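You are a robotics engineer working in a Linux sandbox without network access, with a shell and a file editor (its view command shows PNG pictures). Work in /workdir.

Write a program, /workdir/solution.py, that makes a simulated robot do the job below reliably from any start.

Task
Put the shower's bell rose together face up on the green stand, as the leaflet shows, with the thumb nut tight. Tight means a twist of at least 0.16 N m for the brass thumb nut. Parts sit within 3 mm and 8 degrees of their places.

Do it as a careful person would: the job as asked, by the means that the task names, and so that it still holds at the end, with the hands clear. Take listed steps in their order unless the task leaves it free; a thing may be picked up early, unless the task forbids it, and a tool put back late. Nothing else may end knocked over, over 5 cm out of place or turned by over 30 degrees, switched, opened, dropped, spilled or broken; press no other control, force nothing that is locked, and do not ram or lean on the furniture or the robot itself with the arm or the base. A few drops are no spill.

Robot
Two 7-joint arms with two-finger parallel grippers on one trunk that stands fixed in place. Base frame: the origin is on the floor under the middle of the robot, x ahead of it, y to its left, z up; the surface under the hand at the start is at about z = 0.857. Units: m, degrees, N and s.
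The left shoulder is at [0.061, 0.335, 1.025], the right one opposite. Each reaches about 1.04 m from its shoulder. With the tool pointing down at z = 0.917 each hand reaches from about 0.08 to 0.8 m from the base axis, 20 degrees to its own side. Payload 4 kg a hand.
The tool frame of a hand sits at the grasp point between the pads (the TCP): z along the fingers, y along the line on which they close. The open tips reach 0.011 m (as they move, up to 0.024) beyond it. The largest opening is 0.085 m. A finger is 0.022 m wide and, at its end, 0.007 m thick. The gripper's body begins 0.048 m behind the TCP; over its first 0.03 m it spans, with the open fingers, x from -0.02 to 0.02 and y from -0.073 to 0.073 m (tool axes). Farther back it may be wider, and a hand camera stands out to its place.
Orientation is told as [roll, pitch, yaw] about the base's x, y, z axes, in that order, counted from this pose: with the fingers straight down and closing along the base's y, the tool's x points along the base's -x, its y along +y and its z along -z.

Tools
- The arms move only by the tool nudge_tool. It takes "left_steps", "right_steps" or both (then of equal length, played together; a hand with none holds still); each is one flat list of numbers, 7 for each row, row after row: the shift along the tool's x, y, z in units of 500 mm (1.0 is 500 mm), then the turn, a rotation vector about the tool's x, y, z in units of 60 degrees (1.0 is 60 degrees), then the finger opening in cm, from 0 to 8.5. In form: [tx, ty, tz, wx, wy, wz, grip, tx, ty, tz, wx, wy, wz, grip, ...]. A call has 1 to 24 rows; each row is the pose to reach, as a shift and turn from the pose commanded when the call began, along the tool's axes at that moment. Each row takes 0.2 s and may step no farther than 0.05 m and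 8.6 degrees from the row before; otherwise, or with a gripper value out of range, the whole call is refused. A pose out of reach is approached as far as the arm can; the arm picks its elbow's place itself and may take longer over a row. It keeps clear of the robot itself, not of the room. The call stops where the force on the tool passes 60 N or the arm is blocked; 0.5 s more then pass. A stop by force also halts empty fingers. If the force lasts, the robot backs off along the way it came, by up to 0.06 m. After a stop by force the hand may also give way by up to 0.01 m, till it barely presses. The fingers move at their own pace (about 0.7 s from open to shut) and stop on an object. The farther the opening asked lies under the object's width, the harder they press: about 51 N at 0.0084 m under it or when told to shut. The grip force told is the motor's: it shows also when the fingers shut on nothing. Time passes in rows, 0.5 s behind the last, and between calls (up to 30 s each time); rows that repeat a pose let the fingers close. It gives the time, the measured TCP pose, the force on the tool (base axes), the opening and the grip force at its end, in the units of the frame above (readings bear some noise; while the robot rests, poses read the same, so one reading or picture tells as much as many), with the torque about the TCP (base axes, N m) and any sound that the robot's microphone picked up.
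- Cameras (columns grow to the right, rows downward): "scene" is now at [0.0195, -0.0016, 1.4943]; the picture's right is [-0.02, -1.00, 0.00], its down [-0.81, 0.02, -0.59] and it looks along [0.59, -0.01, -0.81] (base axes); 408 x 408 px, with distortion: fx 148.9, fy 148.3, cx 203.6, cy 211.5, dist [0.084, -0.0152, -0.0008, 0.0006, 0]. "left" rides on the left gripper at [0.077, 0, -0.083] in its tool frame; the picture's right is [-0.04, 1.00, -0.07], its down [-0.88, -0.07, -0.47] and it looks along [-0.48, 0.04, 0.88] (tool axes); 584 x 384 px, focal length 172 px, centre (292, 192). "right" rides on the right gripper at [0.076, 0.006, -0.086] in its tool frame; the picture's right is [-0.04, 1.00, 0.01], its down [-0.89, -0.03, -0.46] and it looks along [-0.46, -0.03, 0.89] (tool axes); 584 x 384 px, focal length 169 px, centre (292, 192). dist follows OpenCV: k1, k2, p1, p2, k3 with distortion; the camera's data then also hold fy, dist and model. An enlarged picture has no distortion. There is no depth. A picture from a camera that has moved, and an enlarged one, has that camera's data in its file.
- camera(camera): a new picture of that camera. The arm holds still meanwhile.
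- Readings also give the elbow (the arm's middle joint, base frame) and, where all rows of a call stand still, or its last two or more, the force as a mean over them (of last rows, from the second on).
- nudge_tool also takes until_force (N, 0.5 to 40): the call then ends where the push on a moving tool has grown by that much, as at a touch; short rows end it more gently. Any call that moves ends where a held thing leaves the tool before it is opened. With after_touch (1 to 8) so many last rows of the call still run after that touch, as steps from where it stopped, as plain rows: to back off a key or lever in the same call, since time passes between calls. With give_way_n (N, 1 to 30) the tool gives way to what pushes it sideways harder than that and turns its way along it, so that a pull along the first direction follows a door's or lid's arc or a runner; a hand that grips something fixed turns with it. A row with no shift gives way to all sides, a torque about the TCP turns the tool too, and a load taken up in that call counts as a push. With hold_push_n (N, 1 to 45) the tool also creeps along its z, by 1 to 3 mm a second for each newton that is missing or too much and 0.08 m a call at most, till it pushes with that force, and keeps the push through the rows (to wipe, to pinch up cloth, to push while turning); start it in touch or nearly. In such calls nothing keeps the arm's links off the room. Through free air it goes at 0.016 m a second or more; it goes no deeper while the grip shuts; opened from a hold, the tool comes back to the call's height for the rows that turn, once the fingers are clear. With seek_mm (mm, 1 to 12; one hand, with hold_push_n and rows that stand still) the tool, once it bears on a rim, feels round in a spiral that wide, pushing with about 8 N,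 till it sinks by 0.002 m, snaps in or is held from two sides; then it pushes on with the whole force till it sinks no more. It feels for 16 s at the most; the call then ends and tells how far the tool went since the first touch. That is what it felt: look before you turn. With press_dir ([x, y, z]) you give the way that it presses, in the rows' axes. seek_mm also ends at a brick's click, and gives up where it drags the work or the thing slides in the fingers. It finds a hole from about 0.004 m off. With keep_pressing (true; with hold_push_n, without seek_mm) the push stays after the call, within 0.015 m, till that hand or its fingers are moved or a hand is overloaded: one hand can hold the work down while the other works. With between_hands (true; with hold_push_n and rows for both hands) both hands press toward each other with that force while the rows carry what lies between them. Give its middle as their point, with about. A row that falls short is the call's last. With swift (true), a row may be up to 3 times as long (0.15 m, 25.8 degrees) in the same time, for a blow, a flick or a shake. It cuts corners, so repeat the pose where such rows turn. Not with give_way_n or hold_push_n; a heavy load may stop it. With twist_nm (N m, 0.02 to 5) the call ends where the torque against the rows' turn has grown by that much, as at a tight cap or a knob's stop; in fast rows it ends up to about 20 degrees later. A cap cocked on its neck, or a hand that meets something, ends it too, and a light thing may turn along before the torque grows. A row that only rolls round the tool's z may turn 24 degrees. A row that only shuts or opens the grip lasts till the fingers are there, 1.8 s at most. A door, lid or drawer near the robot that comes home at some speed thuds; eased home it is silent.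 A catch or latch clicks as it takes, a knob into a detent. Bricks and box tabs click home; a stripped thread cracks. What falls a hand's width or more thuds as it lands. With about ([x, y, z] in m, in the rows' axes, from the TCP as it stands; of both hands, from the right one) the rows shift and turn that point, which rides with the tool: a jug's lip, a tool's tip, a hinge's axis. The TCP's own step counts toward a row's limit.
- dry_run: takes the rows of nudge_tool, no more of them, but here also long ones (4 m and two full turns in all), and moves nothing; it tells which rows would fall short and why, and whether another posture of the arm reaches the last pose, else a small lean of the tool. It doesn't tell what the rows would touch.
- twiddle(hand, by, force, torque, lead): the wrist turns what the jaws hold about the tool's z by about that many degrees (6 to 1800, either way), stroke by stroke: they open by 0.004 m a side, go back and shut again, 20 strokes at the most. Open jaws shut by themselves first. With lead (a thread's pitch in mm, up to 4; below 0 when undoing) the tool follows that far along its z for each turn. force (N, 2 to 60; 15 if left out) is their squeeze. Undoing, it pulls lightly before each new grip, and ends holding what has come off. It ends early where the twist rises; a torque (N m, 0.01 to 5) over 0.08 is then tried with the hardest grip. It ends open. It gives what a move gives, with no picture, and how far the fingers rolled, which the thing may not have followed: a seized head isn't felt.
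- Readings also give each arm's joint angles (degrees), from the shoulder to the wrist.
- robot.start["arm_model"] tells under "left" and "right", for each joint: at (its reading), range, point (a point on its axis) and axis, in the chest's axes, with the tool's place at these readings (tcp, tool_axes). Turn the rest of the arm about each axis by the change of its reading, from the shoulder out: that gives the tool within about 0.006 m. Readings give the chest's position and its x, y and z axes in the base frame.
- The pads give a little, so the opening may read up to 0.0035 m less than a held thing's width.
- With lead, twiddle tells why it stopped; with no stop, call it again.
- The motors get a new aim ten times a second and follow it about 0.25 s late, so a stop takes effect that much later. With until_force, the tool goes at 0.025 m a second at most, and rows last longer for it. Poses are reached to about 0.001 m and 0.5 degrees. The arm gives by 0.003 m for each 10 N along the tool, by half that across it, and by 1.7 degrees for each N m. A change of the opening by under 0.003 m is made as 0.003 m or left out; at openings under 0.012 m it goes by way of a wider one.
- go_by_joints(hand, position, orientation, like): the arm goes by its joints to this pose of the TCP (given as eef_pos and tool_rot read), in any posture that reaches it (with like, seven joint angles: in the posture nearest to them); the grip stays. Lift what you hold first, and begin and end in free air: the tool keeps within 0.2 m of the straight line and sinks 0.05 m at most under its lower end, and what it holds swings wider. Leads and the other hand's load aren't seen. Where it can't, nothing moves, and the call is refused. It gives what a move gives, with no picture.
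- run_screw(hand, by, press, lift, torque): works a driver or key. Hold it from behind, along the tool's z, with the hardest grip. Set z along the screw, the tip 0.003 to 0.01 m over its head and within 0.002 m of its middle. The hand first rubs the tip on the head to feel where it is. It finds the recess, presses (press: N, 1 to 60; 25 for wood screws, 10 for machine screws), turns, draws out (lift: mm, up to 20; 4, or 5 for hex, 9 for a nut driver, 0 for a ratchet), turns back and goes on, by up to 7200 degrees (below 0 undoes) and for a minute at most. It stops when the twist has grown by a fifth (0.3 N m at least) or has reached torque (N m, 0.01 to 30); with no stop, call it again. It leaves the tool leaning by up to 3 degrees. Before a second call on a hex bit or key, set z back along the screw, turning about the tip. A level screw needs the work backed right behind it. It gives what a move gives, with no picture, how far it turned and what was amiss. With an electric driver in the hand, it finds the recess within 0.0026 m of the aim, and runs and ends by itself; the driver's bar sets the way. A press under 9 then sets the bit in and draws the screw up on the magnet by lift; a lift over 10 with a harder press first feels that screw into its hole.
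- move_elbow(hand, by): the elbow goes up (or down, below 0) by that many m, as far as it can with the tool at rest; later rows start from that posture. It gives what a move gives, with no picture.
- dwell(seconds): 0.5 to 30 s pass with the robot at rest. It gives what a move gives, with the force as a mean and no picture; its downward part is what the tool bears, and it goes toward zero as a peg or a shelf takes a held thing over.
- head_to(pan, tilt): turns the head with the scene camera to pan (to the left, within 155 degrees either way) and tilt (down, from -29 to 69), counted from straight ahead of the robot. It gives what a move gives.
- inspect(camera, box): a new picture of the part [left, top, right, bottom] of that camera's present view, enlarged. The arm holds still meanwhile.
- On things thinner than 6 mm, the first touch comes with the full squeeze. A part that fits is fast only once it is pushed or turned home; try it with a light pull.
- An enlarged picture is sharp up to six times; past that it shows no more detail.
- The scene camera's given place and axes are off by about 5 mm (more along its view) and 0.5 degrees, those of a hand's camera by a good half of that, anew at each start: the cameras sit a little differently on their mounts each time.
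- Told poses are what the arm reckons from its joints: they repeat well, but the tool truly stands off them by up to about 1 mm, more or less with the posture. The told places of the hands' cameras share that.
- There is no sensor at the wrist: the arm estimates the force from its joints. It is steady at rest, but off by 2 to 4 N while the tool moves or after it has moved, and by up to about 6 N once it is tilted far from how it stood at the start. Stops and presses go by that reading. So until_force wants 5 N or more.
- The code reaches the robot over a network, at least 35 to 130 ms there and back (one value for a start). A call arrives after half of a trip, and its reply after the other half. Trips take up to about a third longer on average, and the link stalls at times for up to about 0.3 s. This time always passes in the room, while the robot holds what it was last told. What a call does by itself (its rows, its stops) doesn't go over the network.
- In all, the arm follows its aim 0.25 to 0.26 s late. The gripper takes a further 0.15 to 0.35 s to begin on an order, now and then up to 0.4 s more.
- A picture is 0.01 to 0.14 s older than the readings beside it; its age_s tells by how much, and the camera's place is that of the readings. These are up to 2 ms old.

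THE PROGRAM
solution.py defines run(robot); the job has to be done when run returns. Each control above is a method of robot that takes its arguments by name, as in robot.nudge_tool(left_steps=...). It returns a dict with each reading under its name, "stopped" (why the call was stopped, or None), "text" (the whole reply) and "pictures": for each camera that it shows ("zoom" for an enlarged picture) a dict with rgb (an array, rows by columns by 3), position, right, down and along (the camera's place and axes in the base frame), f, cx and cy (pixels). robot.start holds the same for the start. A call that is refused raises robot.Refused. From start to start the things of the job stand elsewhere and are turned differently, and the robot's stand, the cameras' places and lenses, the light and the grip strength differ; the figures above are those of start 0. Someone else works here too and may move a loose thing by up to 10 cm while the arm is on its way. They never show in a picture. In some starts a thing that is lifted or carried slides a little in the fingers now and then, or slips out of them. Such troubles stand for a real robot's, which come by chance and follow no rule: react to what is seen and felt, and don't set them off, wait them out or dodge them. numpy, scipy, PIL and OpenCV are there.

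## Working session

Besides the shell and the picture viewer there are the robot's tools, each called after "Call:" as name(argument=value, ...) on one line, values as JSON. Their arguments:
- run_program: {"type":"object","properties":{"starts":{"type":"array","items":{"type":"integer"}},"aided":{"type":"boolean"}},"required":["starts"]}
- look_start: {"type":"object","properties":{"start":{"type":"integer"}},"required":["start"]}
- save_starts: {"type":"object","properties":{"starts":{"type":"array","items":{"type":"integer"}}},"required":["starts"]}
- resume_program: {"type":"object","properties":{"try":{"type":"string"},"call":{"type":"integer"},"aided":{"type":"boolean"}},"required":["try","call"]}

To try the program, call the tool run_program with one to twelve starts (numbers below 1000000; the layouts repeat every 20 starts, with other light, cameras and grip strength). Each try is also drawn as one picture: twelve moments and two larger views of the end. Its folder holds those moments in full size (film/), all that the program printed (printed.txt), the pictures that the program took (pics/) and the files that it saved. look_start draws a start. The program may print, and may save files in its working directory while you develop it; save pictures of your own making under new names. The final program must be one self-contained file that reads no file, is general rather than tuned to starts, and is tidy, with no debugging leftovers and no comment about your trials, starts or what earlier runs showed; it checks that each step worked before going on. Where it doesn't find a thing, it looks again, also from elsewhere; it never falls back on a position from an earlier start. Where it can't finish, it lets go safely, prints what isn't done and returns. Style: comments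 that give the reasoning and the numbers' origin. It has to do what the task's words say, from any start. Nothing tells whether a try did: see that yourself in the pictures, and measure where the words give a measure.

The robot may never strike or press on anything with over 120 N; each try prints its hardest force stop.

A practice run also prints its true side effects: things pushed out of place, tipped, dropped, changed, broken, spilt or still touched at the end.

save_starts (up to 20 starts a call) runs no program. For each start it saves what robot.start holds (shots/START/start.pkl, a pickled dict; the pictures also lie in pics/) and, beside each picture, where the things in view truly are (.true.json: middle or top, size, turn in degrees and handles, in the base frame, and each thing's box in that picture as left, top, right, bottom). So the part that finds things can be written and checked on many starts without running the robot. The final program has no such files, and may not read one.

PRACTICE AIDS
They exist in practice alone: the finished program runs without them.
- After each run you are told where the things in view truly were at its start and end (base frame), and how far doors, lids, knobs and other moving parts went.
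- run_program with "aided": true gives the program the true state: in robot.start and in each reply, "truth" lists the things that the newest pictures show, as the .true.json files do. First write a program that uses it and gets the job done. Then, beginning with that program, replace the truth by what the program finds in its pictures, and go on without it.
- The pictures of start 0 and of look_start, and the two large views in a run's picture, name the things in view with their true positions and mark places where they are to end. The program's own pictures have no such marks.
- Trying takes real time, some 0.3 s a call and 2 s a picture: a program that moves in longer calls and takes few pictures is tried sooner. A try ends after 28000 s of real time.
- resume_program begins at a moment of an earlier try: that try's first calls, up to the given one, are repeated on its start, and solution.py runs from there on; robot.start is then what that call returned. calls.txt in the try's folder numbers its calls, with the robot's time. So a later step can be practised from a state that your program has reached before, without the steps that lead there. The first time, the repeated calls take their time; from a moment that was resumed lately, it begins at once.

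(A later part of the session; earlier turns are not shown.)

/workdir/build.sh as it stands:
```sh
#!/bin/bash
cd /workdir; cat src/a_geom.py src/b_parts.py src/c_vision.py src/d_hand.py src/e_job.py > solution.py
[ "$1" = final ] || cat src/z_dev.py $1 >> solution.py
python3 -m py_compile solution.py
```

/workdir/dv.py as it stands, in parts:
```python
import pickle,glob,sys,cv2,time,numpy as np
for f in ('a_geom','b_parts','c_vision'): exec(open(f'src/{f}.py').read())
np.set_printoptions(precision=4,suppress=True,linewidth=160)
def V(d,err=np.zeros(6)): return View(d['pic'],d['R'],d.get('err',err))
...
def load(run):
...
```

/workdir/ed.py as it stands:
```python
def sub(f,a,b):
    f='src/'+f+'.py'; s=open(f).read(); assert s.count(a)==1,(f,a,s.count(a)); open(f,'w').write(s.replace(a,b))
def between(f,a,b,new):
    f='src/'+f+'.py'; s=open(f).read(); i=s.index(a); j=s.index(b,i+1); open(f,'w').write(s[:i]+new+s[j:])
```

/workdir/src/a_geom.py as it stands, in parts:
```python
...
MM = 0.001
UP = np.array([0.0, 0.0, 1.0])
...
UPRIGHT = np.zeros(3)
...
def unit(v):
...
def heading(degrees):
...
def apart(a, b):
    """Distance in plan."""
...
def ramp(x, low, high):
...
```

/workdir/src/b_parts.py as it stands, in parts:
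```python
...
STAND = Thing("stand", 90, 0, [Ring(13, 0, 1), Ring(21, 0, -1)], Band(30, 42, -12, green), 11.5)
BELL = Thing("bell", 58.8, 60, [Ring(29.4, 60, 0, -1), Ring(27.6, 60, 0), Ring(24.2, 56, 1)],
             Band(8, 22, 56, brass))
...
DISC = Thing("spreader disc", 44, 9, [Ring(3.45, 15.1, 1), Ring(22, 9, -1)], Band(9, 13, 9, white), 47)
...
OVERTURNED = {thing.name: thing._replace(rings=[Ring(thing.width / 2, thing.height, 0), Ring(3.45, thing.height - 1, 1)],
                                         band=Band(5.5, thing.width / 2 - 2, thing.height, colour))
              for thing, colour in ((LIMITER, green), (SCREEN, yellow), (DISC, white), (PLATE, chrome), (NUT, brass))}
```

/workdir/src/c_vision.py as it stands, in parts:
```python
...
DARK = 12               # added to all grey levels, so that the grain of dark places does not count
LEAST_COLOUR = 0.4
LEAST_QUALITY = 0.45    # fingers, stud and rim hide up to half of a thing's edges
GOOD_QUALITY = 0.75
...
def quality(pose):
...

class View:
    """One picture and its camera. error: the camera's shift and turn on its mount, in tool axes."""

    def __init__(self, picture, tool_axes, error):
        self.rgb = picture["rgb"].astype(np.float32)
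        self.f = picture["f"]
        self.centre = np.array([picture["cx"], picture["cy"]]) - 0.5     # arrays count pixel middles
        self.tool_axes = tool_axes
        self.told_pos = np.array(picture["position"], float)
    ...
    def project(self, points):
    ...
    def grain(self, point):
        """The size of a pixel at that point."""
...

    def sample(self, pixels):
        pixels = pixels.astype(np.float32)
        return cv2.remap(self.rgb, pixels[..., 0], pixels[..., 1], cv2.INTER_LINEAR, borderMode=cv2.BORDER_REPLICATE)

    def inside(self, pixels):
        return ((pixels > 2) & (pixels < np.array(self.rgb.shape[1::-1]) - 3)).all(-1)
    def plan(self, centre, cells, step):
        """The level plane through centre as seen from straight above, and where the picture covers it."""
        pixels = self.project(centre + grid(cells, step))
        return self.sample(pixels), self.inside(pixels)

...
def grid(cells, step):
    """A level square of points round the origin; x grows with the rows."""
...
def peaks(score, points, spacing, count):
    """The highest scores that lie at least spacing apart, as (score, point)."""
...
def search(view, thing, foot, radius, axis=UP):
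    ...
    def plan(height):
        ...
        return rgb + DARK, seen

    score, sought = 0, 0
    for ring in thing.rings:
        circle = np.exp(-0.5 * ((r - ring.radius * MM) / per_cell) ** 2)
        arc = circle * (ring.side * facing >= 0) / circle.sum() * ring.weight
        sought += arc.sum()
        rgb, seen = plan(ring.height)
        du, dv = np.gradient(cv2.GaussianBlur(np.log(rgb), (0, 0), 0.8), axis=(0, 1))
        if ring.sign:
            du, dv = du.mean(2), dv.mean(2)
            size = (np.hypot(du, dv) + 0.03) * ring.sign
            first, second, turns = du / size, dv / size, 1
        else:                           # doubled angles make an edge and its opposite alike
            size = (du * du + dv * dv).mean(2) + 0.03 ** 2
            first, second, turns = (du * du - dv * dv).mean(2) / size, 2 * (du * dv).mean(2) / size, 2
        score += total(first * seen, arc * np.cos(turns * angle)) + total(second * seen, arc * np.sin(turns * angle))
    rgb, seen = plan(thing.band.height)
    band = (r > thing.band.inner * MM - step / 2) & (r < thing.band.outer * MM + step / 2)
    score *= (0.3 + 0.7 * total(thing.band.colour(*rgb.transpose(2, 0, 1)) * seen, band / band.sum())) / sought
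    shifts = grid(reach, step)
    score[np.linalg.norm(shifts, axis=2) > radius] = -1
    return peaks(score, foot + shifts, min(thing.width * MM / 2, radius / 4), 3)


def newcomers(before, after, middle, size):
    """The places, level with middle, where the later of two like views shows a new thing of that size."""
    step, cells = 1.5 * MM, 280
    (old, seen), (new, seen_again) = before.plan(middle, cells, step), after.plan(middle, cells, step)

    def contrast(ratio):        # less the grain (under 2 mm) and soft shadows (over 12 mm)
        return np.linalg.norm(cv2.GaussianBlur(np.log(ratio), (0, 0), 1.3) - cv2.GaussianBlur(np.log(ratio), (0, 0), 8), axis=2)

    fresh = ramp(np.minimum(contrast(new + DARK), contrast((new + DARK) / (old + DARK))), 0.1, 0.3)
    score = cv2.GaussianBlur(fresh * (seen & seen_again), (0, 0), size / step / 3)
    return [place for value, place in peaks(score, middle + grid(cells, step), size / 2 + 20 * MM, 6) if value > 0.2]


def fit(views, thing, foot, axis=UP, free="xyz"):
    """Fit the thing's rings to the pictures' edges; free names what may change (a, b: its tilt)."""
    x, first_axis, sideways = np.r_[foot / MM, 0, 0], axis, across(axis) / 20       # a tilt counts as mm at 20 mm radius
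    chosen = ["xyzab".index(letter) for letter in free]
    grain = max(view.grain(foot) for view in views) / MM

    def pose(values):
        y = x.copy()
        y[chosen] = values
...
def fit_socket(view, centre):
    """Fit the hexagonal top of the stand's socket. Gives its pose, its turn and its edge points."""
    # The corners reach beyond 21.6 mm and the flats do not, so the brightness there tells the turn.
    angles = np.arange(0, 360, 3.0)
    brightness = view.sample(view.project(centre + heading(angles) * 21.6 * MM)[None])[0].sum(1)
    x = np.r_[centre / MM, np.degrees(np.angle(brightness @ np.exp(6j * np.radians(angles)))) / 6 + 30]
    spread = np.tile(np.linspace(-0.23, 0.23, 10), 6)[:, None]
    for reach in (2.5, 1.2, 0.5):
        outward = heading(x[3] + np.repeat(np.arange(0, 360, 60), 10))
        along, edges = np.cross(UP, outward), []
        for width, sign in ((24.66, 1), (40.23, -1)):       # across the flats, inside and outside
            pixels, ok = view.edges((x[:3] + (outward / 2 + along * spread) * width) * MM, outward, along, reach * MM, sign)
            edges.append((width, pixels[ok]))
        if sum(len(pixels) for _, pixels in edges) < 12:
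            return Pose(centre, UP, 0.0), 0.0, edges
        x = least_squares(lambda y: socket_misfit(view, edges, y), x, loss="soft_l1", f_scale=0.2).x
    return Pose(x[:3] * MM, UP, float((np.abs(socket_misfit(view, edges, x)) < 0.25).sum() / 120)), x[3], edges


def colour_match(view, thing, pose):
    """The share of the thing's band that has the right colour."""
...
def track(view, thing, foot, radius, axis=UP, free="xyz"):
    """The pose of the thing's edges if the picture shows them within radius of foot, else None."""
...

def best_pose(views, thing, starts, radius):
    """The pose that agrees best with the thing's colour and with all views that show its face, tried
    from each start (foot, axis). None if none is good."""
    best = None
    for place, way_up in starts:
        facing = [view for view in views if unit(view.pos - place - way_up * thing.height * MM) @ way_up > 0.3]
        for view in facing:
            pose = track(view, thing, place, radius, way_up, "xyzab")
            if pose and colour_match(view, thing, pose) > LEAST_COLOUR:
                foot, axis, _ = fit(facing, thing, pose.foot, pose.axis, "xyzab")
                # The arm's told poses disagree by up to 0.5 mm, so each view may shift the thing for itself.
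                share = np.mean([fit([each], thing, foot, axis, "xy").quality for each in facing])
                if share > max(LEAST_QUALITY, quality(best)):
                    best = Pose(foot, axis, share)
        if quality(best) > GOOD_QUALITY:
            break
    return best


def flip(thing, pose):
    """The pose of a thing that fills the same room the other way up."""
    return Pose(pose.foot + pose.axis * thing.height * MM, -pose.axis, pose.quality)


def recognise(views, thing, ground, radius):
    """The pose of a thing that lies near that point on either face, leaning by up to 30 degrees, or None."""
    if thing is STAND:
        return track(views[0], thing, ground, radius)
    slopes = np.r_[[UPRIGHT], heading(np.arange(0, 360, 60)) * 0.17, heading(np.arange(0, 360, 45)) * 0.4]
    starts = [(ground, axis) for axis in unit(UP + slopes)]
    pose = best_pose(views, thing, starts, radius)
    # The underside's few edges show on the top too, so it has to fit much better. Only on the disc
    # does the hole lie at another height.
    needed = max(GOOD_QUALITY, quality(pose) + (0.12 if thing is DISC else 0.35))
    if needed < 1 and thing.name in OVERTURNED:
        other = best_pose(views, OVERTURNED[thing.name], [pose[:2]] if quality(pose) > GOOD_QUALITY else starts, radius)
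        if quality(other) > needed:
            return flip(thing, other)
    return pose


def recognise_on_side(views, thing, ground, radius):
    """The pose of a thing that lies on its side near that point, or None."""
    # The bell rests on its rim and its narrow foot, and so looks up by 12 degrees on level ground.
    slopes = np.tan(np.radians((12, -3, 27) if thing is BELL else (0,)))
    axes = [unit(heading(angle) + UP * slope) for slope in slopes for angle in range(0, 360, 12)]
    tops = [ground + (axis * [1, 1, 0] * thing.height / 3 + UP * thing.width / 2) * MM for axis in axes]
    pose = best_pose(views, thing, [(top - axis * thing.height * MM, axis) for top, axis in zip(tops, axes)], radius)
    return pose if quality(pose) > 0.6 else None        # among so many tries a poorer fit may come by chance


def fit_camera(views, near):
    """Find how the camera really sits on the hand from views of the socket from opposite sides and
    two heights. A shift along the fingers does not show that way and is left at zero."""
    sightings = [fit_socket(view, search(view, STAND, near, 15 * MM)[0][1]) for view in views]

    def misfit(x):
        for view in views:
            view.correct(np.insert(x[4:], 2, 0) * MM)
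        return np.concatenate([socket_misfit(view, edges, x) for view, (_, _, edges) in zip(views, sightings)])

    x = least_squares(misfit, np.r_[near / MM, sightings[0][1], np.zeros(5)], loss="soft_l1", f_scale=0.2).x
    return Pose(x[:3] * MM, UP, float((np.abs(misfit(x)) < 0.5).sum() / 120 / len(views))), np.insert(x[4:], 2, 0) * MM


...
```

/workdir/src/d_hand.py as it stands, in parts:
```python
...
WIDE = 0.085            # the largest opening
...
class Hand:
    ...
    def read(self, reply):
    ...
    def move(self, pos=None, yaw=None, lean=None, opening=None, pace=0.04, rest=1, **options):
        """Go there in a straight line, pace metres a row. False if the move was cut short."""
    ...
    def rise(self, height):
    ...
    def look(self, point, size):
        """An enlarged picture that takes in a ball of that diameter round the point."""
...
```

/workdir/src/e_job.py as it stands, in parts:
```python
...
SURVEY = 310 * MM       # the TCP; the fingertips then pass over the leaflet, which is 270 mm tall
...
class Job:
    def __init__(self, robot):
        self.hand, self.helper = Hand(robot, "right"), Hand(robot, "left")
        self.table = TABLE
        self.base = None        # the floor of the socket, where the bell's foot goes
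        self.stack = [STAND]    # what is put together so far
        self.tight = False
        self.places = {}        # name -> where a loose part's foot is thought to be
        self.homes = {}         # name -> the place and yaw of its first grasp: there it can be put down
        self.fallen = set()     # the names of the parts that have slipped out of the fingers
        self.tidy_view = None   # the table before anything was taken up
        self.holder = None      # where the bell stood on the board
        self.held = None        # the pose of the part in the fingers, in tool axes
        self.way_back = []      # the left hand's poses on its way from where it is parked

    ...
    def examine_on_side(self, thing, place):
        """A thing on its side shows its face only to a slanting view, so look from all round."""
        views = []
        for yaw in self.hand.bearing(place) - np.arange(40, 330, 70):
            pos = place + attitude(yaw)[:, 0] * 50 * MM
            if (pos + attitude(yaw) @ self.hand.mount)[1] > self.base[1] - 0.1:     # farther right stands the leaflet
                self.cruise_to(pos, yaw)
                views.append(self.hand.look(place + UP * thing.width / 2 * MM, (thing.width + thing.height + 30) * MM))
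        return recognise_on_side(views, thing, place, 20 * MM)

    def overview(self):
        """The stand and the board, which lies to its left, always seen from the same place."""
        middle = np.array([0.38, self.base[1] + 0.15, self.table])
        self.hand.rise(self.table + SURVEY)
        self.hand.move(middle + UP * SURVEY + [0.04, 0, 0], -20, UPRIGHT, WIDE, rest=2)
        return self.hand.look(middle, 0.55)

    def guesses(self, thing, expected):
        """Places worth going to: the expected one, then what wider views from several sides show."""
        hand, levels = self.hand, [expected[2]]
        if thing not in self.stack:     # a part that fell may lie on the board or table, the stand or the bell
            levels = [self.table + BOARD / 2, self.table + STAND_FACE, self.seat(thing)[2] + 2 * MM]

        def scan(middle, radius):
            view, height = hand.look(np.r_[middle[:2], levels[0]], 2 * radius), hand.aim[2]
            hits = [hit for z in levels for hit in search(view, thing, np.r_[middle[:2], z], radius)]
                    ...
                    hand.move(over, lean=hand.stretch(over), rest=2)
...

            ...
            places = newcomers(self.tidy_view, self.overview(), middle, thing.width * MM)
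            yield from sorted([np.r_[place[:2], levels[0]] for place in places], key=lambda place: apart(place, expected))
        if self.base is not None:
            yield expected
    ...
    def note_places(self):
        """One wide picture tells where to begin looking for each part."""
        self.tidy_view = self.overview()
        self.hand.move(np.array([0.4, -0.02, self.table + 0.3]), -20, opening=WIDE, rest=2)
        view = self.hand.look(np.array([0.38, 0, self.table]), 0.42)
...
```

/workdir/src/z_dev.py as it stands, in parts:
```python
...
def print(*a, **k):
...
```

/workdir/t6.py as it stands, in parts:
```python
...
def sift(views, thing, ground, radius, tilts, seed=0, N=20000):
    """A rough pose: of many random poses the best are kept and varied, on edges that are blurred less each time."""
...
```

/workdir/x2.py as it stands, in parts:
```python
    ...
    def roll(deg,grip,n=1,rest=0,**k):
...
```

```bash
cd /workdir; cat > /tmp/p4.py <<'EOF'
from ed import *
between('c_vision','def best_pose','def flip','''def sift(views, thing, ground, radius, tilts):
    """A rough foot and axis for a thing that lies near that point with a tilt in that range. Of many
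    random poses the best are kept and varied, and judged on edges that are less blurred each time."""
    def agreement(view, field, tops, axes):
        level = unit(np.cross(axes, UP))
        outward = heading(np.arange(0, 360, 15))[:, :2] @ np.stack([level, np.cross(axes, level)], 1)

        def along(r, height):
            pixels = view.project(tops[:, None] + (axes[:, None] * (height - thing.height) + outward * r) * MM)
            du, dv = unit(np.roll(pixels, 1, 1) - np.roll(pixels, -1, 1)).T
            first, second, colour = sample(field, pixels).T
            return (first * (dv * dv - du * du) - 2 * second * du * dv).mean(0), colour.mean(0)

        edges = np.mean([along(ring.radius, ring.height)[0] for ring in thing.rings], 0)
        return edges * (0.3 + 0.7 * along((thing.band.inner + thing.band.outer) / 2, thing.band.height)[1])

    fields = [np.dstack([*edge_field(view.rgb + DARK, (1, 0)), thing.band.colour(*(view.rgb + DARK).transpose(2, 0, 1))])
              for view in views]
    size, chance, count = thing.width / 2 * MM, np.random.default_rng(0), 20000
    tilt = np.radians(chance.uniform(*tilts, (count, 1)))
    axes = heading(chance.uniform(0, 360, count)) * np.sin(tilt) + UP * np.cos(tilt)
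    tops = (ground + axes * [0.4, 0.4, 1] * thing.height * MM + UP * np.sin(tilt) * (12 * MM if thing.height > 50 else size)
            + chance.uniform([-radius, -radius, -8 * MM], [radius, radius, 16 * MM], (count, 3)))
    for blur in size * np.geomspace(0.1, 0.01, 12):
        total, weights = np.zeros(len(tops)), 0.3       # a little weight for nothing, so that two views beat one
        for view, field in zip(views, fields):
            weight = ramp((unit(view.pos - tops) * axes).sum(1), 0.1, 0.4)
            facing, weights = weight > 0, weights + weight
            if facing.any():
                blurred = cv2.GaussianBlur(field, (0, 0), blur / view.grain(ground))
                total[facing] += weight[facing] * agreement(view, blurred, tops[facing], axes[facing])
        kept = np.repeat(np.argsort(-total / weights)[:len(tops) // 25], 20)
        top, axis = tops[kept[0]], axes[kept[0]]
        tops = tops[kept] + chance.normal(0, 0.7 * blur, (len(kept), 3))
        axes = unit(axes[kept] + chance.normal(0, blur / size, (len(kept), 3)))
    return top - axis * thing.height * MM, axis


def confirm(views, thing, foot, axis, radius):
    """The pose near the given one that agrees with the thing's colour and with all views of its face, or None."""
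    facing = [view for view in views if unit(view.pos - foot - axis * thing.height * MM) @ axis > 0.3]
    best = None
    for view in facing:
        pose = track(view, thing, foot, radius, axis, "xyzab")
        if pose and colour_match(view, thing, pose) > LEAST_COLOUR:
            pose = fit(facing, thing, pose.foot, pose.axis, "xyzab")
            # The arm's told poses disagree by up to 0.5 mm, so each view may shift the thing for itself.
            share = np.mean([fit([each], thing, pose.foot, pose.axis, "xy").quality for each in facing])
            if share > max(LEAST_QUALITY, quality(best)):
                best = pose._replace(quality=share)
    return best


''')
between('c_vision','def recognise(','def fit_camera','''def recognise(views, thing, ground, radius):
    """The pose of a thing that lies near that point on either face, leaning by up to 50 degrees, or None."""
    def best_pose(model):
        pose = confirm(views, model, ground, UP, radius)
        if quality(pose) > GOOD_QUALITY:
            return pose
        return max(pose, confirm(views, model, *sift(views, model, ground, radius, (0, 50)), 2 * MM), key=quality)

    if thing is STAND:
        return track(views[0], thing, ground, radius)
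    pose = best_pose(thing)
    # The underside's few edges show on the top too, so it has to fit much better. Only on the disc
    # does the hole lie at another height.
    needed = max(GOOD_QUALITY, quality(pose) + (0.12 if thing is DISC else 0.35))
    other = best_pose(OVERTURNED[thing.name]) if needed < 1 and thing.name in OVERTURNED else None
    return flip(thing, other) if quality(other) > needed else pose


def recognise_on_side(views, thing, ground, radius):
    """The pose of a thing that lies on its side near that point, or None."""
    face = thing._replace(rings=[ring._replace(side=0) for ring in thing.rings if ring.height >= thing.height])
    return confirm(views, face, *sift(views, face, ground, radius, (50, 100)), 2 * MM)


''')
sub('c_vision','''    def sample(self, pixels):
        pixels = pixels.astype(np.float32)
        return cv2.remap(self.rgb, pixels[..., 0], pixels[..., 1], cv2.INTER_LINEAR, borderMode=cv2.BORDER_REPLICATE)

''','')
sub('c_vision','''class View:''','''def sample(image, pixels):
    pixels = pixels.astype(np.float32)
    return cv2.remap(image, pixels[..., 0], pixels[..., 1], cv2.INTER_LINEAR, borderMode=cv2.BORDER_REPLICATE)


def edge_field(rgb, axes=(0, 1), sign=0):
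    """Cosine and sine of the way across the edge at each pixel, fading out where the brightness changes
    by under 3 % a pixel. With no sign the angle is doubled, which makes an edge and its opposite alike."""
    du, dv = np.gradient(cv2.GaussianBlur(np.log(rgb), (0, 0), 0.8), axis=axes)
    if sign:
        du, dv = du.mean(2), dv.mean(2)
        return np.array([du, dv]) * sign / (np.hypot(du, dv) + 0.03)
    return np.array([du * du - dv * dv, 2 * du * dv]).mean(3) / ((du * du + dv * dv).mean(2) + 0.03 ** 2)


class View:''')
between('c_vision','''        du, dv = np.gradient(cv2.GaussianBlur(np.log(rgb), (0, 0), 0.8), axis=(0, 1))
        if ring.sign''','        score += total(first','''        (first, second), turns = edge_field(rgb, sign=ring.sign), 1 if ring.sign else 2
''')
s=open('src/c_vision.py').read().replace('self.sample(','sample(self.rgb, ').replace('view.sample(','sample(view.rgb, '); open('src/c_vision.py','w').write(s)
between('c_vision','def newcomers','def fit(','''def newcomers(before, after, middle, size):
    """The places, level with middle and within 0.3 m, where the later of two like views shows a new thing."""
    step, cells = 1.5 * MM, 200
    (old, seen), (new, seen_again) = before.plan(middle, cells, step), after.plan(middle, cells, step)
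    points = middle + grid(cells, step)
    rays = (points - after.pos) @ after.tool_axes
    seen &= seen_again & (rays[..., 0] > -0.62 * rays[..., 2])      # the open fingers begin at -0.69

    def contrast(ratio):        # less the grain (under 2 mm) and soft shadows (over 12 mm)
        fine, coarse = (cv2.GaussianBlur(np.log(ratio), (0, 0), blur * MM / step) for blur in (2, 12))
        return np.linalg.norm(fine - coarse, axis=2)

    fresh = ramp(np.minimum(contrast(new + DARK), contrast((new + DARK) / (old + DARK))), 0.1, 0.3)
    score = cv2.GaussianBlur(fresh * seen, (0, 0), size / step / 3)
    return [place for value, place in peaks(score, points, size / 2 + 20 * MM, 6) if value > 0.2]


''')
between('e_job','    def overview','    def guesses','''    def overview(self):
        """The stand and the board, which lies to its left, each time seen from the same place."""
        self.hand.rise(self.lookout[2])
        self.hand.move(self.lookout, -10, UPRIGHT, WIDE, rest=2)
        return self.hand.look(self.lookout - [0.05, 0, SURVEY], 0.55)

''')
sub('e_job','''        self.tidy_view = self.overview()
''','''        self.lookout = np.r_[self.base[:2] + [0.04, 0.15], self.table + SURVEY]
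        self.tidy_view = self.overview()
''')
sub('e_job','''        self.tidy_view = None   # the table before anything was taken up
''','''        self.lookout = None     # from here the hand sees the whole work
        self.tidy_view = None   # what it saw there before anything was taken up
''')
sub('e_job','''            yield from sorted([np.r_[place[:2], levels[0]] for place in places], key=lambda place: apart(place, expected))
''','''            for place in sorted(places, key=lambda place: apart(place, expected)):
                if place[1] > self.base[1] - 0.07:      # farther right the hand would meet the leaflet
                    yield np.r_[place[:2], levels[0]]
''')
sub('e_job','recognise_on_side(views, thing, place, 20 * MM)','recognise_on_side(views, thing, place, (thing.width / 2 + 5) * MM)')
EOF
PYTHONPATH=. python3 /tmp/p4.py; python3 t1.py | head -8; cat > t5.py <<'EOF'
from dv import *
def sh(p): return None if p is None else ((p.foot/MM).round(1),p.axis.round(2),round(float(p.quality),2))
for s,ii in ((60,range(22,27)),(61,range(29,34)),(61,range(22,27)),(62,range(22,27)),(62,range(29,34)),(62,range(36,41))):
    D=load('035_start%d'%s); vs=[V(D[i]) for i in ii]; T=BELL; ground=np.array(D[ii[0]]['point'])-UP*T.width/2*MM
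    t=time.time(); print(s,(ground/MM).round(),sh(recognise_on_side(vs,T,ground,0.034)),sh(recognise([V(D[ii[0]-2]),V(D[ii[0]-1])],T,ground,0.015)),round(time.time()-t,1))
    print([(p/MM).round() for p in newcomers(V(D[13]),V(D[19]),ground+UP*0.033,0.0588)])
EOF
python3 t5.py
```

```text
033_start65 gasket (array([340.7, -99.3, 882.9]), array([0.19, 0.23, 0.95]), np.float64(0.63)) 4.6
033_start61 grit screen (array([382.2, -31.8, 880.3]), array([ 0.04, -0.  , -1.  ]), np.float64(0.95)) 4.5
033_start62 spreader disc (array([ 499.7, -113.9,  886.3]), array([-0.  , -0.01, -1.  ]), np.float64(0.99)) 3.1
033_start62 spreader disc (array([ 499.6, -113.8,  887.2]), array([-0.  ,  0.01, -1.  ]), np.float64(1.0)) 0.4
032_start58 nozzle plate (array([463.5, -72.1, 869.5]), array([ 0.  , -0.22,  0.98]), np.float64(0.84)) 0.7
033_start65 spreader disc (array([ 341.6, -277. ,  884.1]), array([0.05, 0.38, 0.92]), np.float64(0.96)) 1.3
033_start63 gasket (array([456.1, -82.1, 859.6]), array([ 0.01, -0.34,  0.94]), np.float64(0.91)) 0.3
033_start60 flow limiter None 1.9
60 [456. -70. 860.] (array([462.9, -43.4, 873.6]), array([ 0.01, -0.97,  0.25]), 0.75) None 4.1
[array([456., -70., 893.]), array([531.,   5., 893.]), array([477., -25., 893.]), array([ 468., -118.,  893.])]
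61 [311. -30. 869.] (array([340.2, -49.7, 884.2]), array([-0.91,  0.27,  0.31]), 0.77) None 3.9
[array([311., -30., 902.]), array([359., -18., 902.]), array([263., -42., 902.]), array([282.,  11., 902.])]
61 [356.  -9. 869.] None None 3.9
[array([311., -30., 902.]), array([359., -18., 902.]), array([263., -42., 902.]), array([282.,  11., 902.])]
62 [ 500. -165.  868.] (array([ 497.8, -132.9,  876.7]), array([ 0.63, -0.69,  0.35]), 0.63) None 4.9
[array([ 497., -165.,  902.]), array([ 494., -115.,  902.]), array([494., -66., 902.]), array([543., -63., 902.]), array([ 539., -138.,  902.])]
62 [ 495. -115.  868.] None None 3.9
[array([ 497., -165.,  902.]), array([ 494., -115.,  902.]), array([494., -66., 902.]), array([543., -63., 902.]), array([ 539., -138.,  902.])]
62 [ 549. -166.  868.] (array([ 497.8, -132.9,  876.2]), array([ 0.63, -0.69,  0.36]), 0.72) None 4.6
[array([ 497., -165.,  902.]), array([ 494., -115.,  902.]), array([494., -66., 902.]), array([543., -63., 902.]), array([ 539., -138.,  902.])]
```

```bash
cd /workdir; cat > /tmp/p5.py <<'EOF'
from ed import *
between('c_vision','    tops = (ground + axes * [0.4','    for blur in size','''    # A cylinder's top lies higher than the ground by both of these, a cone's by at least one of them.
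    rises = np.cos(tilt) * thing.height * MM, np.sin(tilt) * size
    tops = ground + np.c_[axes[:, :2] * thing.height * MM / 3 + chance.uniform(-radius, radius, (count, 2)),
                          chance.uniform(np.maximum(*rises) - 6 * MM, np.add(*rises) + 12 * MM)]
''')
EOF
PYTHONPATH=. python3 /tmp/p5.py; python3 t5.py | grep -v '^\['; ./build.sh src/x_dropbell.py
```

```text
60 [456. -70. 860.] (array([462.9, -43.4, 873.6]), array([ 0.01, -0.97,  0.25]), 0.75) None 4.8
61 [311. -30. 869.] (array([340.2, -49.7, 884.2]), array([-0.91,  0.27,  0.31]), 0.77) None 4.7
61 [356.  -9. 869.] None None 3.7
62 [ 500. -165.  868.] (array([ 497.8, -133. ,  876.7]), array([ 0.64, -0.69,  0.35]), 0.63) None 5.6
62 [ 495. -115.  868.] None None 3.8
62 [ 549. -166.  868.] (array([ 498. , -132.9,  876.2]), array([ 0.63, -0.69,  0.36]), 0.72) None 5.4
```

Call:
run_program(starts=[60,61,62], aided=true)

```text
start 60: the program ran to its end; ended at 301 s after 196 calls; force stops 0; side effects: none; picture: runs/036_start60/film.png
truly, at the start (base frame, m): green holding stand middle [0.469, -0.172, 0.873], turned -157.0 degrees; chrome bell middle [0.492, -0.001, 0.903], turned 131.0 degrees; green flow limiter middle [0.401, -0.011, 0.868], turned -156.0 degrees; yellow grit screen middle [0.401, 0.099, 0.867], turned 52.0 degrees; white spreader disc middle [0.408, 0.166, 0.87], turned -47.0 degrees; black rubber gasket middle [0.46, 0.197, 0.866], turned 100.0 degrees; grey nozzle plate middle [0.481, 0.104, 0.867], turned 40.0 degrees; brass thumb nut middle [0.391, 0.061, 0.871], turned 31.0 degrees; blue parts board middle [0.442, 0.084, 0.863], turned -83.0 degrees; empty bulb box middle [0.675, 0.253, 0.935], turned -94.0 degrees; comb middle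 [0.65, 0.108, 0.86], turned -102.0 degrees; nail brush middle [0.604, -0.037, 0.872], turned 90.0 degrees; mini shower gel bottle flip top middle [0.619, -0.208, 0.931], turned to -0.0 degrees (shut 0.0, open 150.0); mini shower gel bottle flip top middle [0.62, -0.257, 0.931], turned to -0.0 degrees (shut 0.0, open 150.0); mini shower gel bottle flip top middle [0.626, -0.307, 0.931], turned to -0.0 degrees (shut 0.0, open 150.0); mini shower gel bottle middle [0.619, -0.208, 0.891], turned -85.0 degrees
truly, at the end (base frame, m): green holding stand middle [0.469, -0.172, 0.873], turned -157.0 degrees; chrome bell middle [0.468, -0.172, 0.917], turned -39.0 degrees; green flow limiter middle [0.401, -0.011, 0.868], turned -156.0 degrees; yellow grit screen middle [0.401, 0.099, 0.867], turned 52.0 degrees; white spreader disc middle [0.408, 0.166, 0.87], turned -47.0 degrees; black rubber gasket middle [0.46, 0.197, 0.866], turned 100.0 degrees; grey nozzle plate middle [0.481, 0.104, 0.867], turned 40.0 degrees; brass thumb nut middle [0.391, 0.061, 0.871], turned 31.0 degrees; mini shower gel bottle flip top middle [0.619, -0.208, 0.931], turned to -0.0 degrees (shut 0.0, open 150.0); mini shower gel bottle flip top middle [0.62, -0.257, 0.931], turned to -0.0 degrees (shut 0.0, open 150.0); mini shower gel bottle middle [0.619, -0.208, 0.891], turned -85.0 degrees; mini shower gel bottle flip top middle [0.626, -0.307, 0.931], turned to -0.0 degrees (shut 0.0, open 150.0); mini shower gel bottle middle [0.621, -0.257, 0.891], turned -85.0 degrees; empty soap pack middle [0.642, -0.133, 0.878], turned -65.0 degrees; mini shower gel bottle middle [0.627, -0.307, 0.891], turned -85.0 degrees; nail brush middle [0.604, -0.037, 0.872], turned 90.0 degrees
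truly, parts that move: mini shower gel bottle flip top turns from 0 (shut) to 150 (open) degrees: -0 at the start, -0 to -0 on the way, -0 at the end; mini shower gel bottle flip top turns from 0 (shut) to 150 (open) degrees: -0 at the start, -0 to -0 on the way, -0 at the end; mini shower gel bottle flip top turns from 0 (shut) to 150 (open) degrees: -0 at the start, -0 to -0 on the way, -0 at the end; left top bench drawer slides from 0 (shut) to 400 (open) mm: 0 at the start, 0 to 0 on the way, 0 at the end; mini shower gel bottle flip top turns from 0 (shut) to 150 (open) degrees: -0 at the start, -0 to -0 on the way, -0 at the end
  86.9 #63 The bell: TEST DROP k=0.24.
 299.1 #195 Stopped: test over. Not done: mounting the flow limiter, mounting the grit screen, mounting the spreader disc, mounting the gasket, mounting the noz

start 61: the program ran to its end; ended at 272 s after 171 calls; force stops 0; side effects: none; picture: runs/036_start61/film.png
truly, at the start (base frame, m): green holding stand middle [0.351, -0.135, 0.881], turned -10.0 degrees; chrome bell middle [0.369, 0.007, 0.911], turned -112.0 degrees; green flow limiter middle [0.291, 0.008, 0.876], turned -58.0 degrees; yellow grit screen middle [0.262, 0.118, 0.876], turned -128.0 degrees; white spreader disc middle [0.277, 0.171, 0.879], turned -169.0 degrees; black rubber gasket middle [0.344, 0.2, 0.875], turned -174.0 degrees; grey nozzle plate middle [0.338, 0.089, 0.876], turned 51.0 degrees; brass thumb nut middle [0.262, 0.074, 0.879], turned -16.0 degrees; mini shower gel bottle flip top middle [0.511, -0.161, 0.94], turned to -0.0 degrees (shut 0.0, open 150.0); mini shower gel bottle flip top middle [0.514, -0.21, 0.94], turned to -0.0 degrees (shut 0.0, open 150.0);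 mini shower gel bottle flip top middle [0.521, -0.259, 0.94], turned to -0.0 degrees (shut 0.0, open 150.0); mini shower gel bottle middle [0.512, -0.161, 0.9], turned -84.0 degrees; mini shower gel bottle middle [0.515, -0.21, 0.9], turned -84.0 degrees; comb middle [0.488, 0.17, 0.868], turned 100.0 degrees; mini shower gel bottle middle [0.522, -0.259, 0.9], turned -84.0 degrees; empty bulb box middle [0.554, 0.302, 0.943], turned -93.0 degrees
truly, at the end (base frame, m): green holding stand middle [0.351, -0.135, 0.881], turned -10.0 degrees; chrome bell middle [0.351, -0.136, 0.926], turned 106.0 degrees; green flow limiter middle [0.267, 0.003, 0.876], turned -61.0 degrees; yellow grit screen middle [0.262, 0.118, 0.876], turned -128.0 degrees; white spreader disc middle [0.277, 0.171, 0.879], turned -169.0 degrees; black rubber gasket middle [0.344, 0.2, 0.875], turned -174.0 degrees; grey nozzle plate middle [0.338, 0.089, 0.876], turned 51.0 degrees; brass thumb nut middle [0.262, 0.074, 0.879], turned -16.0 degrees; mini shower gel bottle flip top middle [0.511, -0.161, 0.94], turned to -0.0 degrees (shut 0.0, open 150.0); mini shower gel bottle flip top middle [0.514, -0.21, 0.94], turned to -0.0 degrees (shut 0.0, open 150.0); mini shower gel bottle middle [0.512, -0.161, 0.9], turned -84.0 degrees; mini shower gel bottle flip top middle [0.521, -0.259, 0.94], turned to -0.0 degrees (shut 0.0, open 150.0); mini shower gel bottle middle [0.515, -0.21, 0.9], turned -84.0 degrees; mini shower gel bottle middle [0.522, -0.259, 0.9], turned -84.0 degrees; empty soap pack middle [0.533, -0.084, 0.887], turned -64.0 degrees; nail brush middle [0.492, 0.01, 0.88], turned 91.0 degrees
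truly, parts that move: mini shower gel bottle flip top turns from 0 (shut) to 150 (open) degrees: -0 at the start, -0 to -0 on the way, -0 at the end; mini shower gel bottle flip top turns from 0 (shut) to 150 (open) degrees: -0 at the start, -0 to -0 on the way, -0 at the end; mini shower gel bottle flip top turns from 0 (shut) to 150 (open) degrees: -0 at the start, -0 to -0 on the way, -0 at the end; left top bench drawer slides from 0 (shut) to 400 (open) mm: 0 at the start, 0 to 0 on the way, 0 at the end; mini shower gel bottle flip top turns from 0 (shut) to 150 (open) degrees: -0 at the start, -0 to -0 on the way, -0 at the end
  93.2 #63 The bell: TEST DROP k=0.96.
 269.6 #170 Stopped: test over. Not done: mounting the flow limiter, mounting the grit screen, mounting the spreader disc, mounting the gasket, mounting the noz

start 62: the program ran to its end; ended at 250 s after 144 calls; force stops 0; side effects: none; picture: runs/036_start62/film.png
truly, at the start (base frame, m): green holding stand middle [0.484, -0.233, 0.881], turned -33.0 degrees; chrome bell middle [0.495, -0.065, 0.911], turned -33.0 degrees; green flow limiter middle [0.386, -0.089, 0.876], turned -16.0 degrees; yellow grit screen middle [0.371, 0.044, 0.876], turned -12.0 degrees; white spreader disc middle [0.39, 0.117, 0.879], turned -14.0 degrees; black rubber gasket middle [0.499, 0.015, 0.875], turned -82.0 degrees; grey nozzle plate middle [0.481, 0.092, 0.876], turned 45.0 degrees; brass thumb nut middle [0.395, -0.041, 0.879], turned 106.0 degrees; blue parts board middle [0.449, 0.022, 0.871], turned -86.0 degrees; comb middle [0.627, 0.016, 0.868], turned 105.0 degrees; empty bulb box middle [0.679, 0.153, 0.943], turned -97.0 degrees; nail brush middle [0.595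, -0.134, 0.88], turned 87.0 degrees; mini shower gel bottle flip top middle [0.602, -0.305, 0.94], turned to -0.0 degrees (shut 0.0, open 150.0); mini shower gel bottle flip top middle [0.602, -0.354, 0.94], turned to -0.0 degrees (shut 0.0, open 150.0); mini shower gel bottle middle [0.603, -0.305, 0.9], turned -88.0 degrees; mini shower gel bottle flip top middle [0.606, -0.404, 0.94], turned to -0.0 degrees (shut 0.0, open 150.0)
truly, at the end (base frame, m): green holding stand middle [0.484, -0.233, 0.881], turned -33.0 degrees; chrome bell middle [0.484, -0.233, 0.926], turned 83.0 degrees; green flow limiter middle [0.386, -0.089, 0.876], turned -16.0 degrees; yellow grit screen middle [0.371, 0.044, 0.876], turned -12.0 degrees; white spreader disc middle [0.39, 0.117, 0.879], turned -14.0 degrees; black rubber gasket middle [0.499, 0.015, 0.875], turned -82.0 degrees; grey nozzle plate middle [0.481, 0.092, 0.876], turned 45.0 degrees; brass thumb nut middle [0.395, -0.041, 0.879], turned 106.0 degrees; mini shower gel bottle flip top middle [0.602, -0.305, 0.94], turned to -0.0 degrees (shut 0.0, open 150.0); mini shower gel bottle flip top middle [0.602, -0.354, 0.94], turned to -0.0 degrees (shut 0.0, open 150.0); mini shower gel bottle middle [0.603, -0.305, 0.9], turned -88.0 degrees; mini shower gel bottle middle [0.603, -0.354, 0.9], turned -88.0 degrees; nail brush middle [0.595, -0.134, 0.88], turned 87.0 degrees; mini shower gel bottle flip top middle [0.606, -0.404, 0.94], turned to -0.0 degrees (shut 0.0, open 150.0); empty soap pack middle [0.63, -0.231, 0.887], turned -68.0 degrees; mini shower gel bottle middle [0.606, -0.404, 0.9], turned -88.0 degrees
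truly, parts that move: mini shower gel bottle flip top turns from 0 (shut) to 150 (open) degrees: -0 at the start, -0 to -0 on the way, -0 at the end; mini shower gel bottle flip top turns from 0 (shut) to 150 (open) degrees: -0 at the start, -0 to -0 on the way, -0 at the end; mini shower gel bottle flip top turns from 0 (shut) to 150 (open) degrees: -0 at the start, -0 to -0 on the way, -0 at the end; mini shower gel bottle flip top turns from 0 (shut) to 150 (open) degrees: -0 at the start, -0 to -0 on the way, -0 at the end; left top bench drawer slides from 0 (shut) to 400 (open) mm: 0 at the start, 0 to 0 on the way, 0 at the end
  92.5 #62 The bell: TEST DROP k=0.68.
 248.3 #143 Stopped: test over. Not done: mounting the flow limiter, mounting the grit screen, mounting the spreader disc, mounting the gasket, mounting the noz
```

```bash
cd /workdir; for s in 60 61 62; do echo == $s; sed -n '/TEST DROP/,/<< pick bell/p' runs/036_start$s/log.txt | grep -v '>>\|search' | cut -c1-230 | head -32; done; cat > cl2.py <<'EOF'
import pickle,sys,glob,numpy as np
C=pickle.load(open(glob.glob(f'runs/{sys.argv[1]}*/C.pkl')[0],'rb'))
f=lambda a,k=1:None if a is None else [int(round(x*k)) for x in a]
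for c in C:
    if sys.argv[2] in c[3] and c[1]!='inspect': print(c[0],c[3].split('/')[-1][:8],'R',f(c[4],1000),round(c[6]*1000),'F',f(c[7]),f(c[9]),'L',f(c[11],1000),'F',f(c[12]),f(c[13]),(c[10] or '')[:25])
EOF
python3 cl2.py 036_start62 turn_face
```

```text
== 60
  86.9 #63 The bell: TEST DROP k=0.24.
  89.2 #65 << let_go bell None gap 0.0  
  94.5 #68 << overview  v19 gap 85.1  
  94.5 #68       newcomers ['[454.9 -70.7 893.1]', '[ 442.9 -118.7  893.1]', '[478.9 -27.2 893.1]', '[ 490.9 -105.2  893.1]', '[529.9   7.3 893.1]']
 100.6 #73       rec v21 bell None TRUE [454, -82] z[838, 929] yaw162 tilt78 
 117.8 #83       side [22, 23, 24, 25, 26] bell None TRUE [454, -82] z[838, 929] yaw162 tilt78
 117.8 #83 << examine_on_side bell None gap 85.1  
 127.8 #88       rec v28 bell None TRUE [454, -82] z[838, 929] yaw162 tilt78 
 145.0 #98       side [29, 30, 31, 32, 33] bell Pose([463.3 -44.7 875.7] ax[-12.4 -54.6] q0.84) z0.21 TRUE [454, -82] z[838, 929] yaw162 tilt78
 145.0 #98 << examine_on_side bell Pose([463.3 -44.7 875.7] ax[-12.4 -54.6] q0.84) z0.21 gap 85.1  
 145.0 #98 << find bell Pose([463.3 -44.7 875.7] ax[-12.4 -54.6] q0.84) z0.21 gap 85.1  
 161.8 #105 << pick_from_side bell None gap 57.9  
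 194.8 #119 !! nudge_tool  ['right hand out of reach, approached as far as the arm can: row 2 (row 2: joint 6 at its end (1 is at the shoulder); short by 0.006 m and 0.0 degrees)'] [0.4197, -0.0009, 1.2283]
 197.3 #120 << free_place  [431.5  29.3 863.1] gap 73.3  
 218.5 #127 << turn_face_up bell None gap 73.3  
 224.5 #132       rec v35 bell Pose([430.9  28.8 863. ] ax[0.2 0.7] q0.94) TRUE [431, 29] z[863, 943] yaw-22 tilt0 
 224.5 #132 << find bell Pose([430.9  28.8 863. ] ax[0.2 0.7] q0.94) gap 85.1  
 224.5 #132 << choose_grasp bell [-65,[0. 0. 0.]] gap 85.1  
 228.5 #135       rec v36 bell Pose([430.9  29.8 863.7] ax[-0.2 -0. ] q0.99) TRUE [431, 29] z[863, 943] yaw-22 tilt0
 236.7 #141       rec v37 bell Pose([431.   30.4 888. ] ax[-0.1 -0.1] q0.83) TRUE [431, 30] z[888, 968] yaw-22 tilt0
 236.7 #141 << measure_held bell True gap 58.4 Pose([-0.4 -0.1 67.4] ax[0.2 0.1] q0.83) z-1.00 
 236.7 #141 << pick bell None gap 58.4  
== 61
  93.2 #63 The bell: TEST DROP k=0.96.
  95.6 #65 << let_go bell None gap 0.0  
 101.1 #68 << overview  v19 gap 85.1  
 101.1 #68       newcomers ['[299.4  -8.2 901.8]', '[347.4 -20.2 901.8]', '[249.9  -9.7 901.8]', '[333.9  27.8 901.8]', '[312.9 -56.2 901.8]']
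 107.5 #73       rec v21 bell None TRUE [304, -15] z[855, 938] yaw143 tilt69 
 125.9 #83       side [22, 23, 24, 25, 26] bell Pose([333.3 -37.5 882.2] ax[-42.7  32.2] q0.63) z0.36 TRUE [304, -15] z[855, 938] yaw143 tilt69
 125.9 #83 << examine_on_side bell Pose([333.3 -37.5 882.2] ax[-42.7  32.2] q0.63) z0.36 gap 85.1  
 125.9 #83 << find bell Pose([333.3 -37.5 882.2] ax[-42.7  32.2] q0.63) z0.36 gap 85.1  
 143.4 #90 << pick_from_side bell None gap 58.5  
 171.7 #102 !! nudge_tool  ['right hand out of reach, approached as far as the arm can: row 1 (row 1: joint 6 at its end (1 is at the shoulder); short by 0.008 m and 0.0 degrees)'] [0.4194, 0.0013, 1.2265]
 174.4 #103 << free_place  [331.7  35.3 871.8] gap 73.1  
 195.1 #110 << turn_face_up bell None gap 73.1  
 204.7 #116       rec v28 bell Pose([331.3  34.4 872.2] ax[ 0.2 -0.1] q0.98) TRUE [332, 34] z[871, 951] yaw90 tilt0 
 204.7 #116 << find bell Pose([331.3  34.4 872.2] ax[ 0.2 -0.1] q0.98) gap 85.1  
 204.7 #116 << choose_grasp bell [-115,[ 0. -0.  0.]] gap 85.1  
 208.8 #119       rec v29 bell Pose([331.6  34.5 872. ] ax[-0.  -0.1] q0.97) TRUE [332, 34] z[871, 951] yaw90 tilt0
 219.3 #127       rec v30 bell Pose([331.2  35.2 896.7] ax[-0.5 -0. ] q0.91) TRUE [331, 35] z[896, 977] yaw89 tilt0
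 219.3 #127 << measure_held bell False gap 58.5 Pose([ 0.1 -0.2 68.3] ax[-0.3  0. ] q0.90) z-1.00 
 219.3 #127 << pick bell None gap 58.5  
== 62
  92.5 #62 The bell: TEST DROP k=0.68.
  94.9 #64 << let_go bell None gap 0.0  
 100.4 #67 << overview  v19 gap 85.3  
 100.4 #67       newcomers ['[ 507.6 -158.2  901.5]', '[ 509.1 -108.7  901.5]', '[495.6 -60.7 901.5]', '[ 557.1 -159.7  901.5]']
 106.7 #72       rec v21 bell None TRUE [521, -160] z[849, 932] yaw-45 tilt69 
 124.7 #82       side [22, 23, 24, 25, 26] bell Pose([ 494.5 -133.2  876.1] ax[ 37.8 -37.9] q0.66) z0.36 TRUE [521, -160] z[849, 932] yaw-45 tilt69
 124.7 #82 << examine_on_side bell Pose([ 494.5 -133.2  876.1] ax[ 37.8 -37.9] q0.66) z0.36 gap 85.3  
 124.7 #82 << find bell Pose([ 494.5 -133.2  876.1] ax[ 37.8 -37.9] q0.66) z0.36 gap 85.3  
 147.7 #89 << pick_from_side bell None gap 58.4  
 180.5 #102 !! nudge_tool  ['right hand out of reach, approached as far as the arm can: row 1 (row 1: joint 6 at its end (1 is at the shoulder); short by 0.006 m and 0.0 degrees)'] [0.4191, -0.0007, 1.2278]
 183.3 #103 << free_place  [425.   13.8 871.5] gap 72.9  
 205.7 #110 << turn_face_up bell None gap 72.9  
 210.9 #111 !! nudge_tool  ['right hand out of reach, approached as far as the arm can: row 22 (row 22: joint 6 at its end (1 is at the shoulder); short by 0.005 m and 2.0 degrees)'] [0.4648, -0.0487, 1.2234]
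 214.7 #115       rec v28 bell Pose([425.3  12.4 871.3] ax[-0.1  0.6] q0.93) TRUE [425, 13] z[871, 951] yaw90 tilt0 
 214.7 #115 << find bell Pose([425.3  12.4 871.3] ax[-0.1  0.6] q0.93) gap 85.3  
 214.7 #115 << choose_grasp bell [-115,[ 0. -0.  0.]] gap 85.3  
 218.7 #118       rec v29 bell Pose([425.2  13.2 871.6] ax[0.1 0. ] q0.87) TRUE [425, 13] z[871, 951] yaw90 tilt0
 226.9 #124       rec v30 bell Pose([426.   13.1 896.6] ax[ 0.  -0.1] q0.92) TRUE [426, 13] z[896, 976] yaw90 tilt0
 226.9 #124 << measure_held bell True gap 58.4 Pose([-0.2  0.4 67.6] ax[ 0.  -0.3] q0.92) z-1.00 
 226.9 #124 << pick bell None gap 58.4  
83 pick_fro R [515, -177, 1005] 71 F [-2, 2, 3] [40, 27, 35, 83, -15, 75, 51] L [360, 400, 1190] F [-2, 1, 0] [-3, -1, 11, 81, 0, 100, 133] 
84 pick_fro R [528, -166, 1006] 71 F [1, 0, -1] [28, 27, 15, 79, -7, 75, 122] L [360, 400, 1190] F [-2, 1, 0] [-3, -1, 11, 81, 0, 100, 133] 
85 pick_fro R [528, -166, 1006] 71 F [1, 1, 1] [37, 25, 19, 83, 0, 69, 115] L [360, 400, 1190] F [-2, 1, 0] [-3, -1, 11, 81, 0, 100, 133] 
86 pick_fro R [528, -166, 948] 71 F [1, 3, 2] [36, 28, 18, 90, 0, 60, 114] L [360, 400, 1190] F [-2, 1, 0] [-3, -1, 11, 81, 0, 100, 133] 
87 pick_fro R [528, -166, 949] 71 F [1, 3, 2] [36, 28, 18, 90, 0, 60, 114] L [360, 400, 1190] F [-2, 1, 0] [-3, -1, 11, 81, 0, 100, 133] 
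88 pick_fro R [528, -166, 911] 71 F [2, -1, 1] [36, 31, 17, 93, 0, 54, 114] L [360, 400, 1190] F [-2, 1, 0] [-3, -1, 11, 81, 0, 100, 133] 
89 pick_fro R [528, -166, 911] 58 F [2, -1, 1] [35, 31, 17, 93, 0, 54, 114] L [360, 400, 1190] F [-2, 1, 0] [-3, -1, 11, 81, 0, 100, 133] 
90 turn_fac R [528, -167, 1055] 58 F [1, 3, -2] [37, 24, 20, 77, 0, 77, 116] L [360, 400, 1190] F [-2, 1, 0] [-3, -1, 11, 81, 0, 100, 133] 
91 turn_fac R [527, -167, 1224] 58 F [1, 0, -2] [19, 31, -1, 32, 1, 117, 116] L [360, 400, 1190] F [-2, 1, 0] [-3, -1, 11, 81, 0, 100, 133] 
92 turn_fac R [445, -40, 1225] 58 F [0, 2, -1] [46, 29, 25, 36, -13, 117, -65] L [360, 400, 1190] F [-2, 1, 0] [-3, -1, 11, 81, 0, 100, 133] 
93 turn_fac R [420, -1, 1226] 58 F [-1, 2, -1] [50, 29, 20, 34, -11, 117, -127] L [360, 400, 1190] F [-2, 1, 0] [-3, -1, 11, 81, 0, 100, 133] 
94 turn_fac R [420, -1, 1225] 58 F [-1, 2, -1] [50, 29, 20, 34, -11, 117, -127] L [360, 400, 1190] F [-2, 1, 0] [-3, -1, 11, 81, 0, 100, 133] 
95 turn_fac R [420, -1, 1225] 58 F [-1, 1, -2] [50, 29, 20, 34, -11, 117, -127] L [412, 147, 1228] F [1, 2, 2] [-5, 9, 14, 99, -66, 101, 39] 
96 turn_fac R [420, -1, 1225] 58 F [-1, 1, -2] [50, 29, 20, 34, -11, 117, -127] L [419, 112, 1233] F [1, 1, 0] [-3, 12, 12, 105, -74, 99, 30] 
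97 turn_fac R [420, -1, 1225] 58 F [0, 2, -2] [50, 29, 20, 34, -11, 117, -127] L [420, 39, 1217] F [2, 3, 1] [4, 12, 8, 108, -79, 87, 30] 
98 turn_fac R [420, -1, 1225] 58 F [0, 2, -2] [50, 29, 20, 34, -11, 117, -127] L [419, 18, 1212] F [1, 4, 1] [6, 12, 6, 109, -81, 84, 30] 
99 turn_fac R [420, -1, 1225] 58 F [0, 2, -2] [50, 29, 20, 34, -11, 117, -127] L [419, 15, 1212] F [0, 4, 1] [7, 12, 6, 109, -81, 84, 30] 
100 turn_fac R [420, -1, 1225] 58 F [0, 1, -2] [50, 29, 20, 34, -11, 117, -127] L [419, 15, 1212] F [-1, 4, 0] [7, 12, 6, 108, -81, 83, 30] 
101 turn_fac R [420, -1, 1225] 73 F [0, 2, 1] [50, 29, 20, 34, -11, 117, -127] L [419, 14, 1212] F [0, 3, 1] [7, 12, 6, 108, -81, 83, 30] 
102 turn_fac R [419, -1, 1228] 73 F [-2, 3, 0] [44, 29, 5, 33, -2, 117, -131] L [419, 14, 1212] F [0, 3, 0] [7, 12, 6, 108, -81, 83, 30] 
103 turn_fac R [400, -330, 1225] 73 F [-1, 2, 1] [14, 5, 16, 68, -1, 107, -88] L [420, 14, 1212] F [0, 3, 1] [7, 12, 6, 108, -81, 83, 30] 
104 turn_fac R [400, -330, 1225] 73 F [-1, 2, 1] [14, 5, 16, 68, -1, 107, -88] L [424, 14, 1175] F [-1, 2, 0] [42, 25, 3, 50, -2, 105, -40] 
105 turn_fac R [400, -330, 1225] 73 F [-1, 2, 1] [14, 5, 16, 68, -1, 107, -88] L [424, 14, 970] F [-1, 1, 1] [44, 27, 4, 85, -2, 68, -39] 
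106 turn_fac R [400, -330, 1225] 73 F [-1, 2, 1] [14, 5, 16, 68, -1, 107, -88] L [424, 14, 941] F [0, 1, 2] [43, 29, 4, 88, -2, 63, -39] stopped in row 19 (left h
107 turn_fac R [400, -330, 1225] 73 F [-1, 2, 1] [14, 5, 16, 68, -1, 107, -88] L [424, 14, 941] F [0, 0, 2] [43, 29, 4, 88, -2, 63, -39] stopped in row 3 (left ha
108 turn_fac R [400, -330, 1225] 73 F [-1, 2, 1] [14, 5, 16, 68, -1, 107, -88] L [424, 14, 940] F [0, 1, 2] [43, 29, 4, 88, -2, 63, -39] 
109 turn_fac R [400, -330, 1225] 73 F [0, 2, 1] [14, 5, 16, 68, -1, 107, -88] L [424, 13, 1175] F [-2, 0, 1] [43, 25, 4, 51, -2, 104, -39] 
110 turn_fac R [400, -330, 1225] 73 F [0, 4, 1] [14, 5, 16, 68, -1, 107, -88] L [359, 400, 1191] F [-1, 0, 2] [2, -1, 15, 81, 0, 100, 134] 
```

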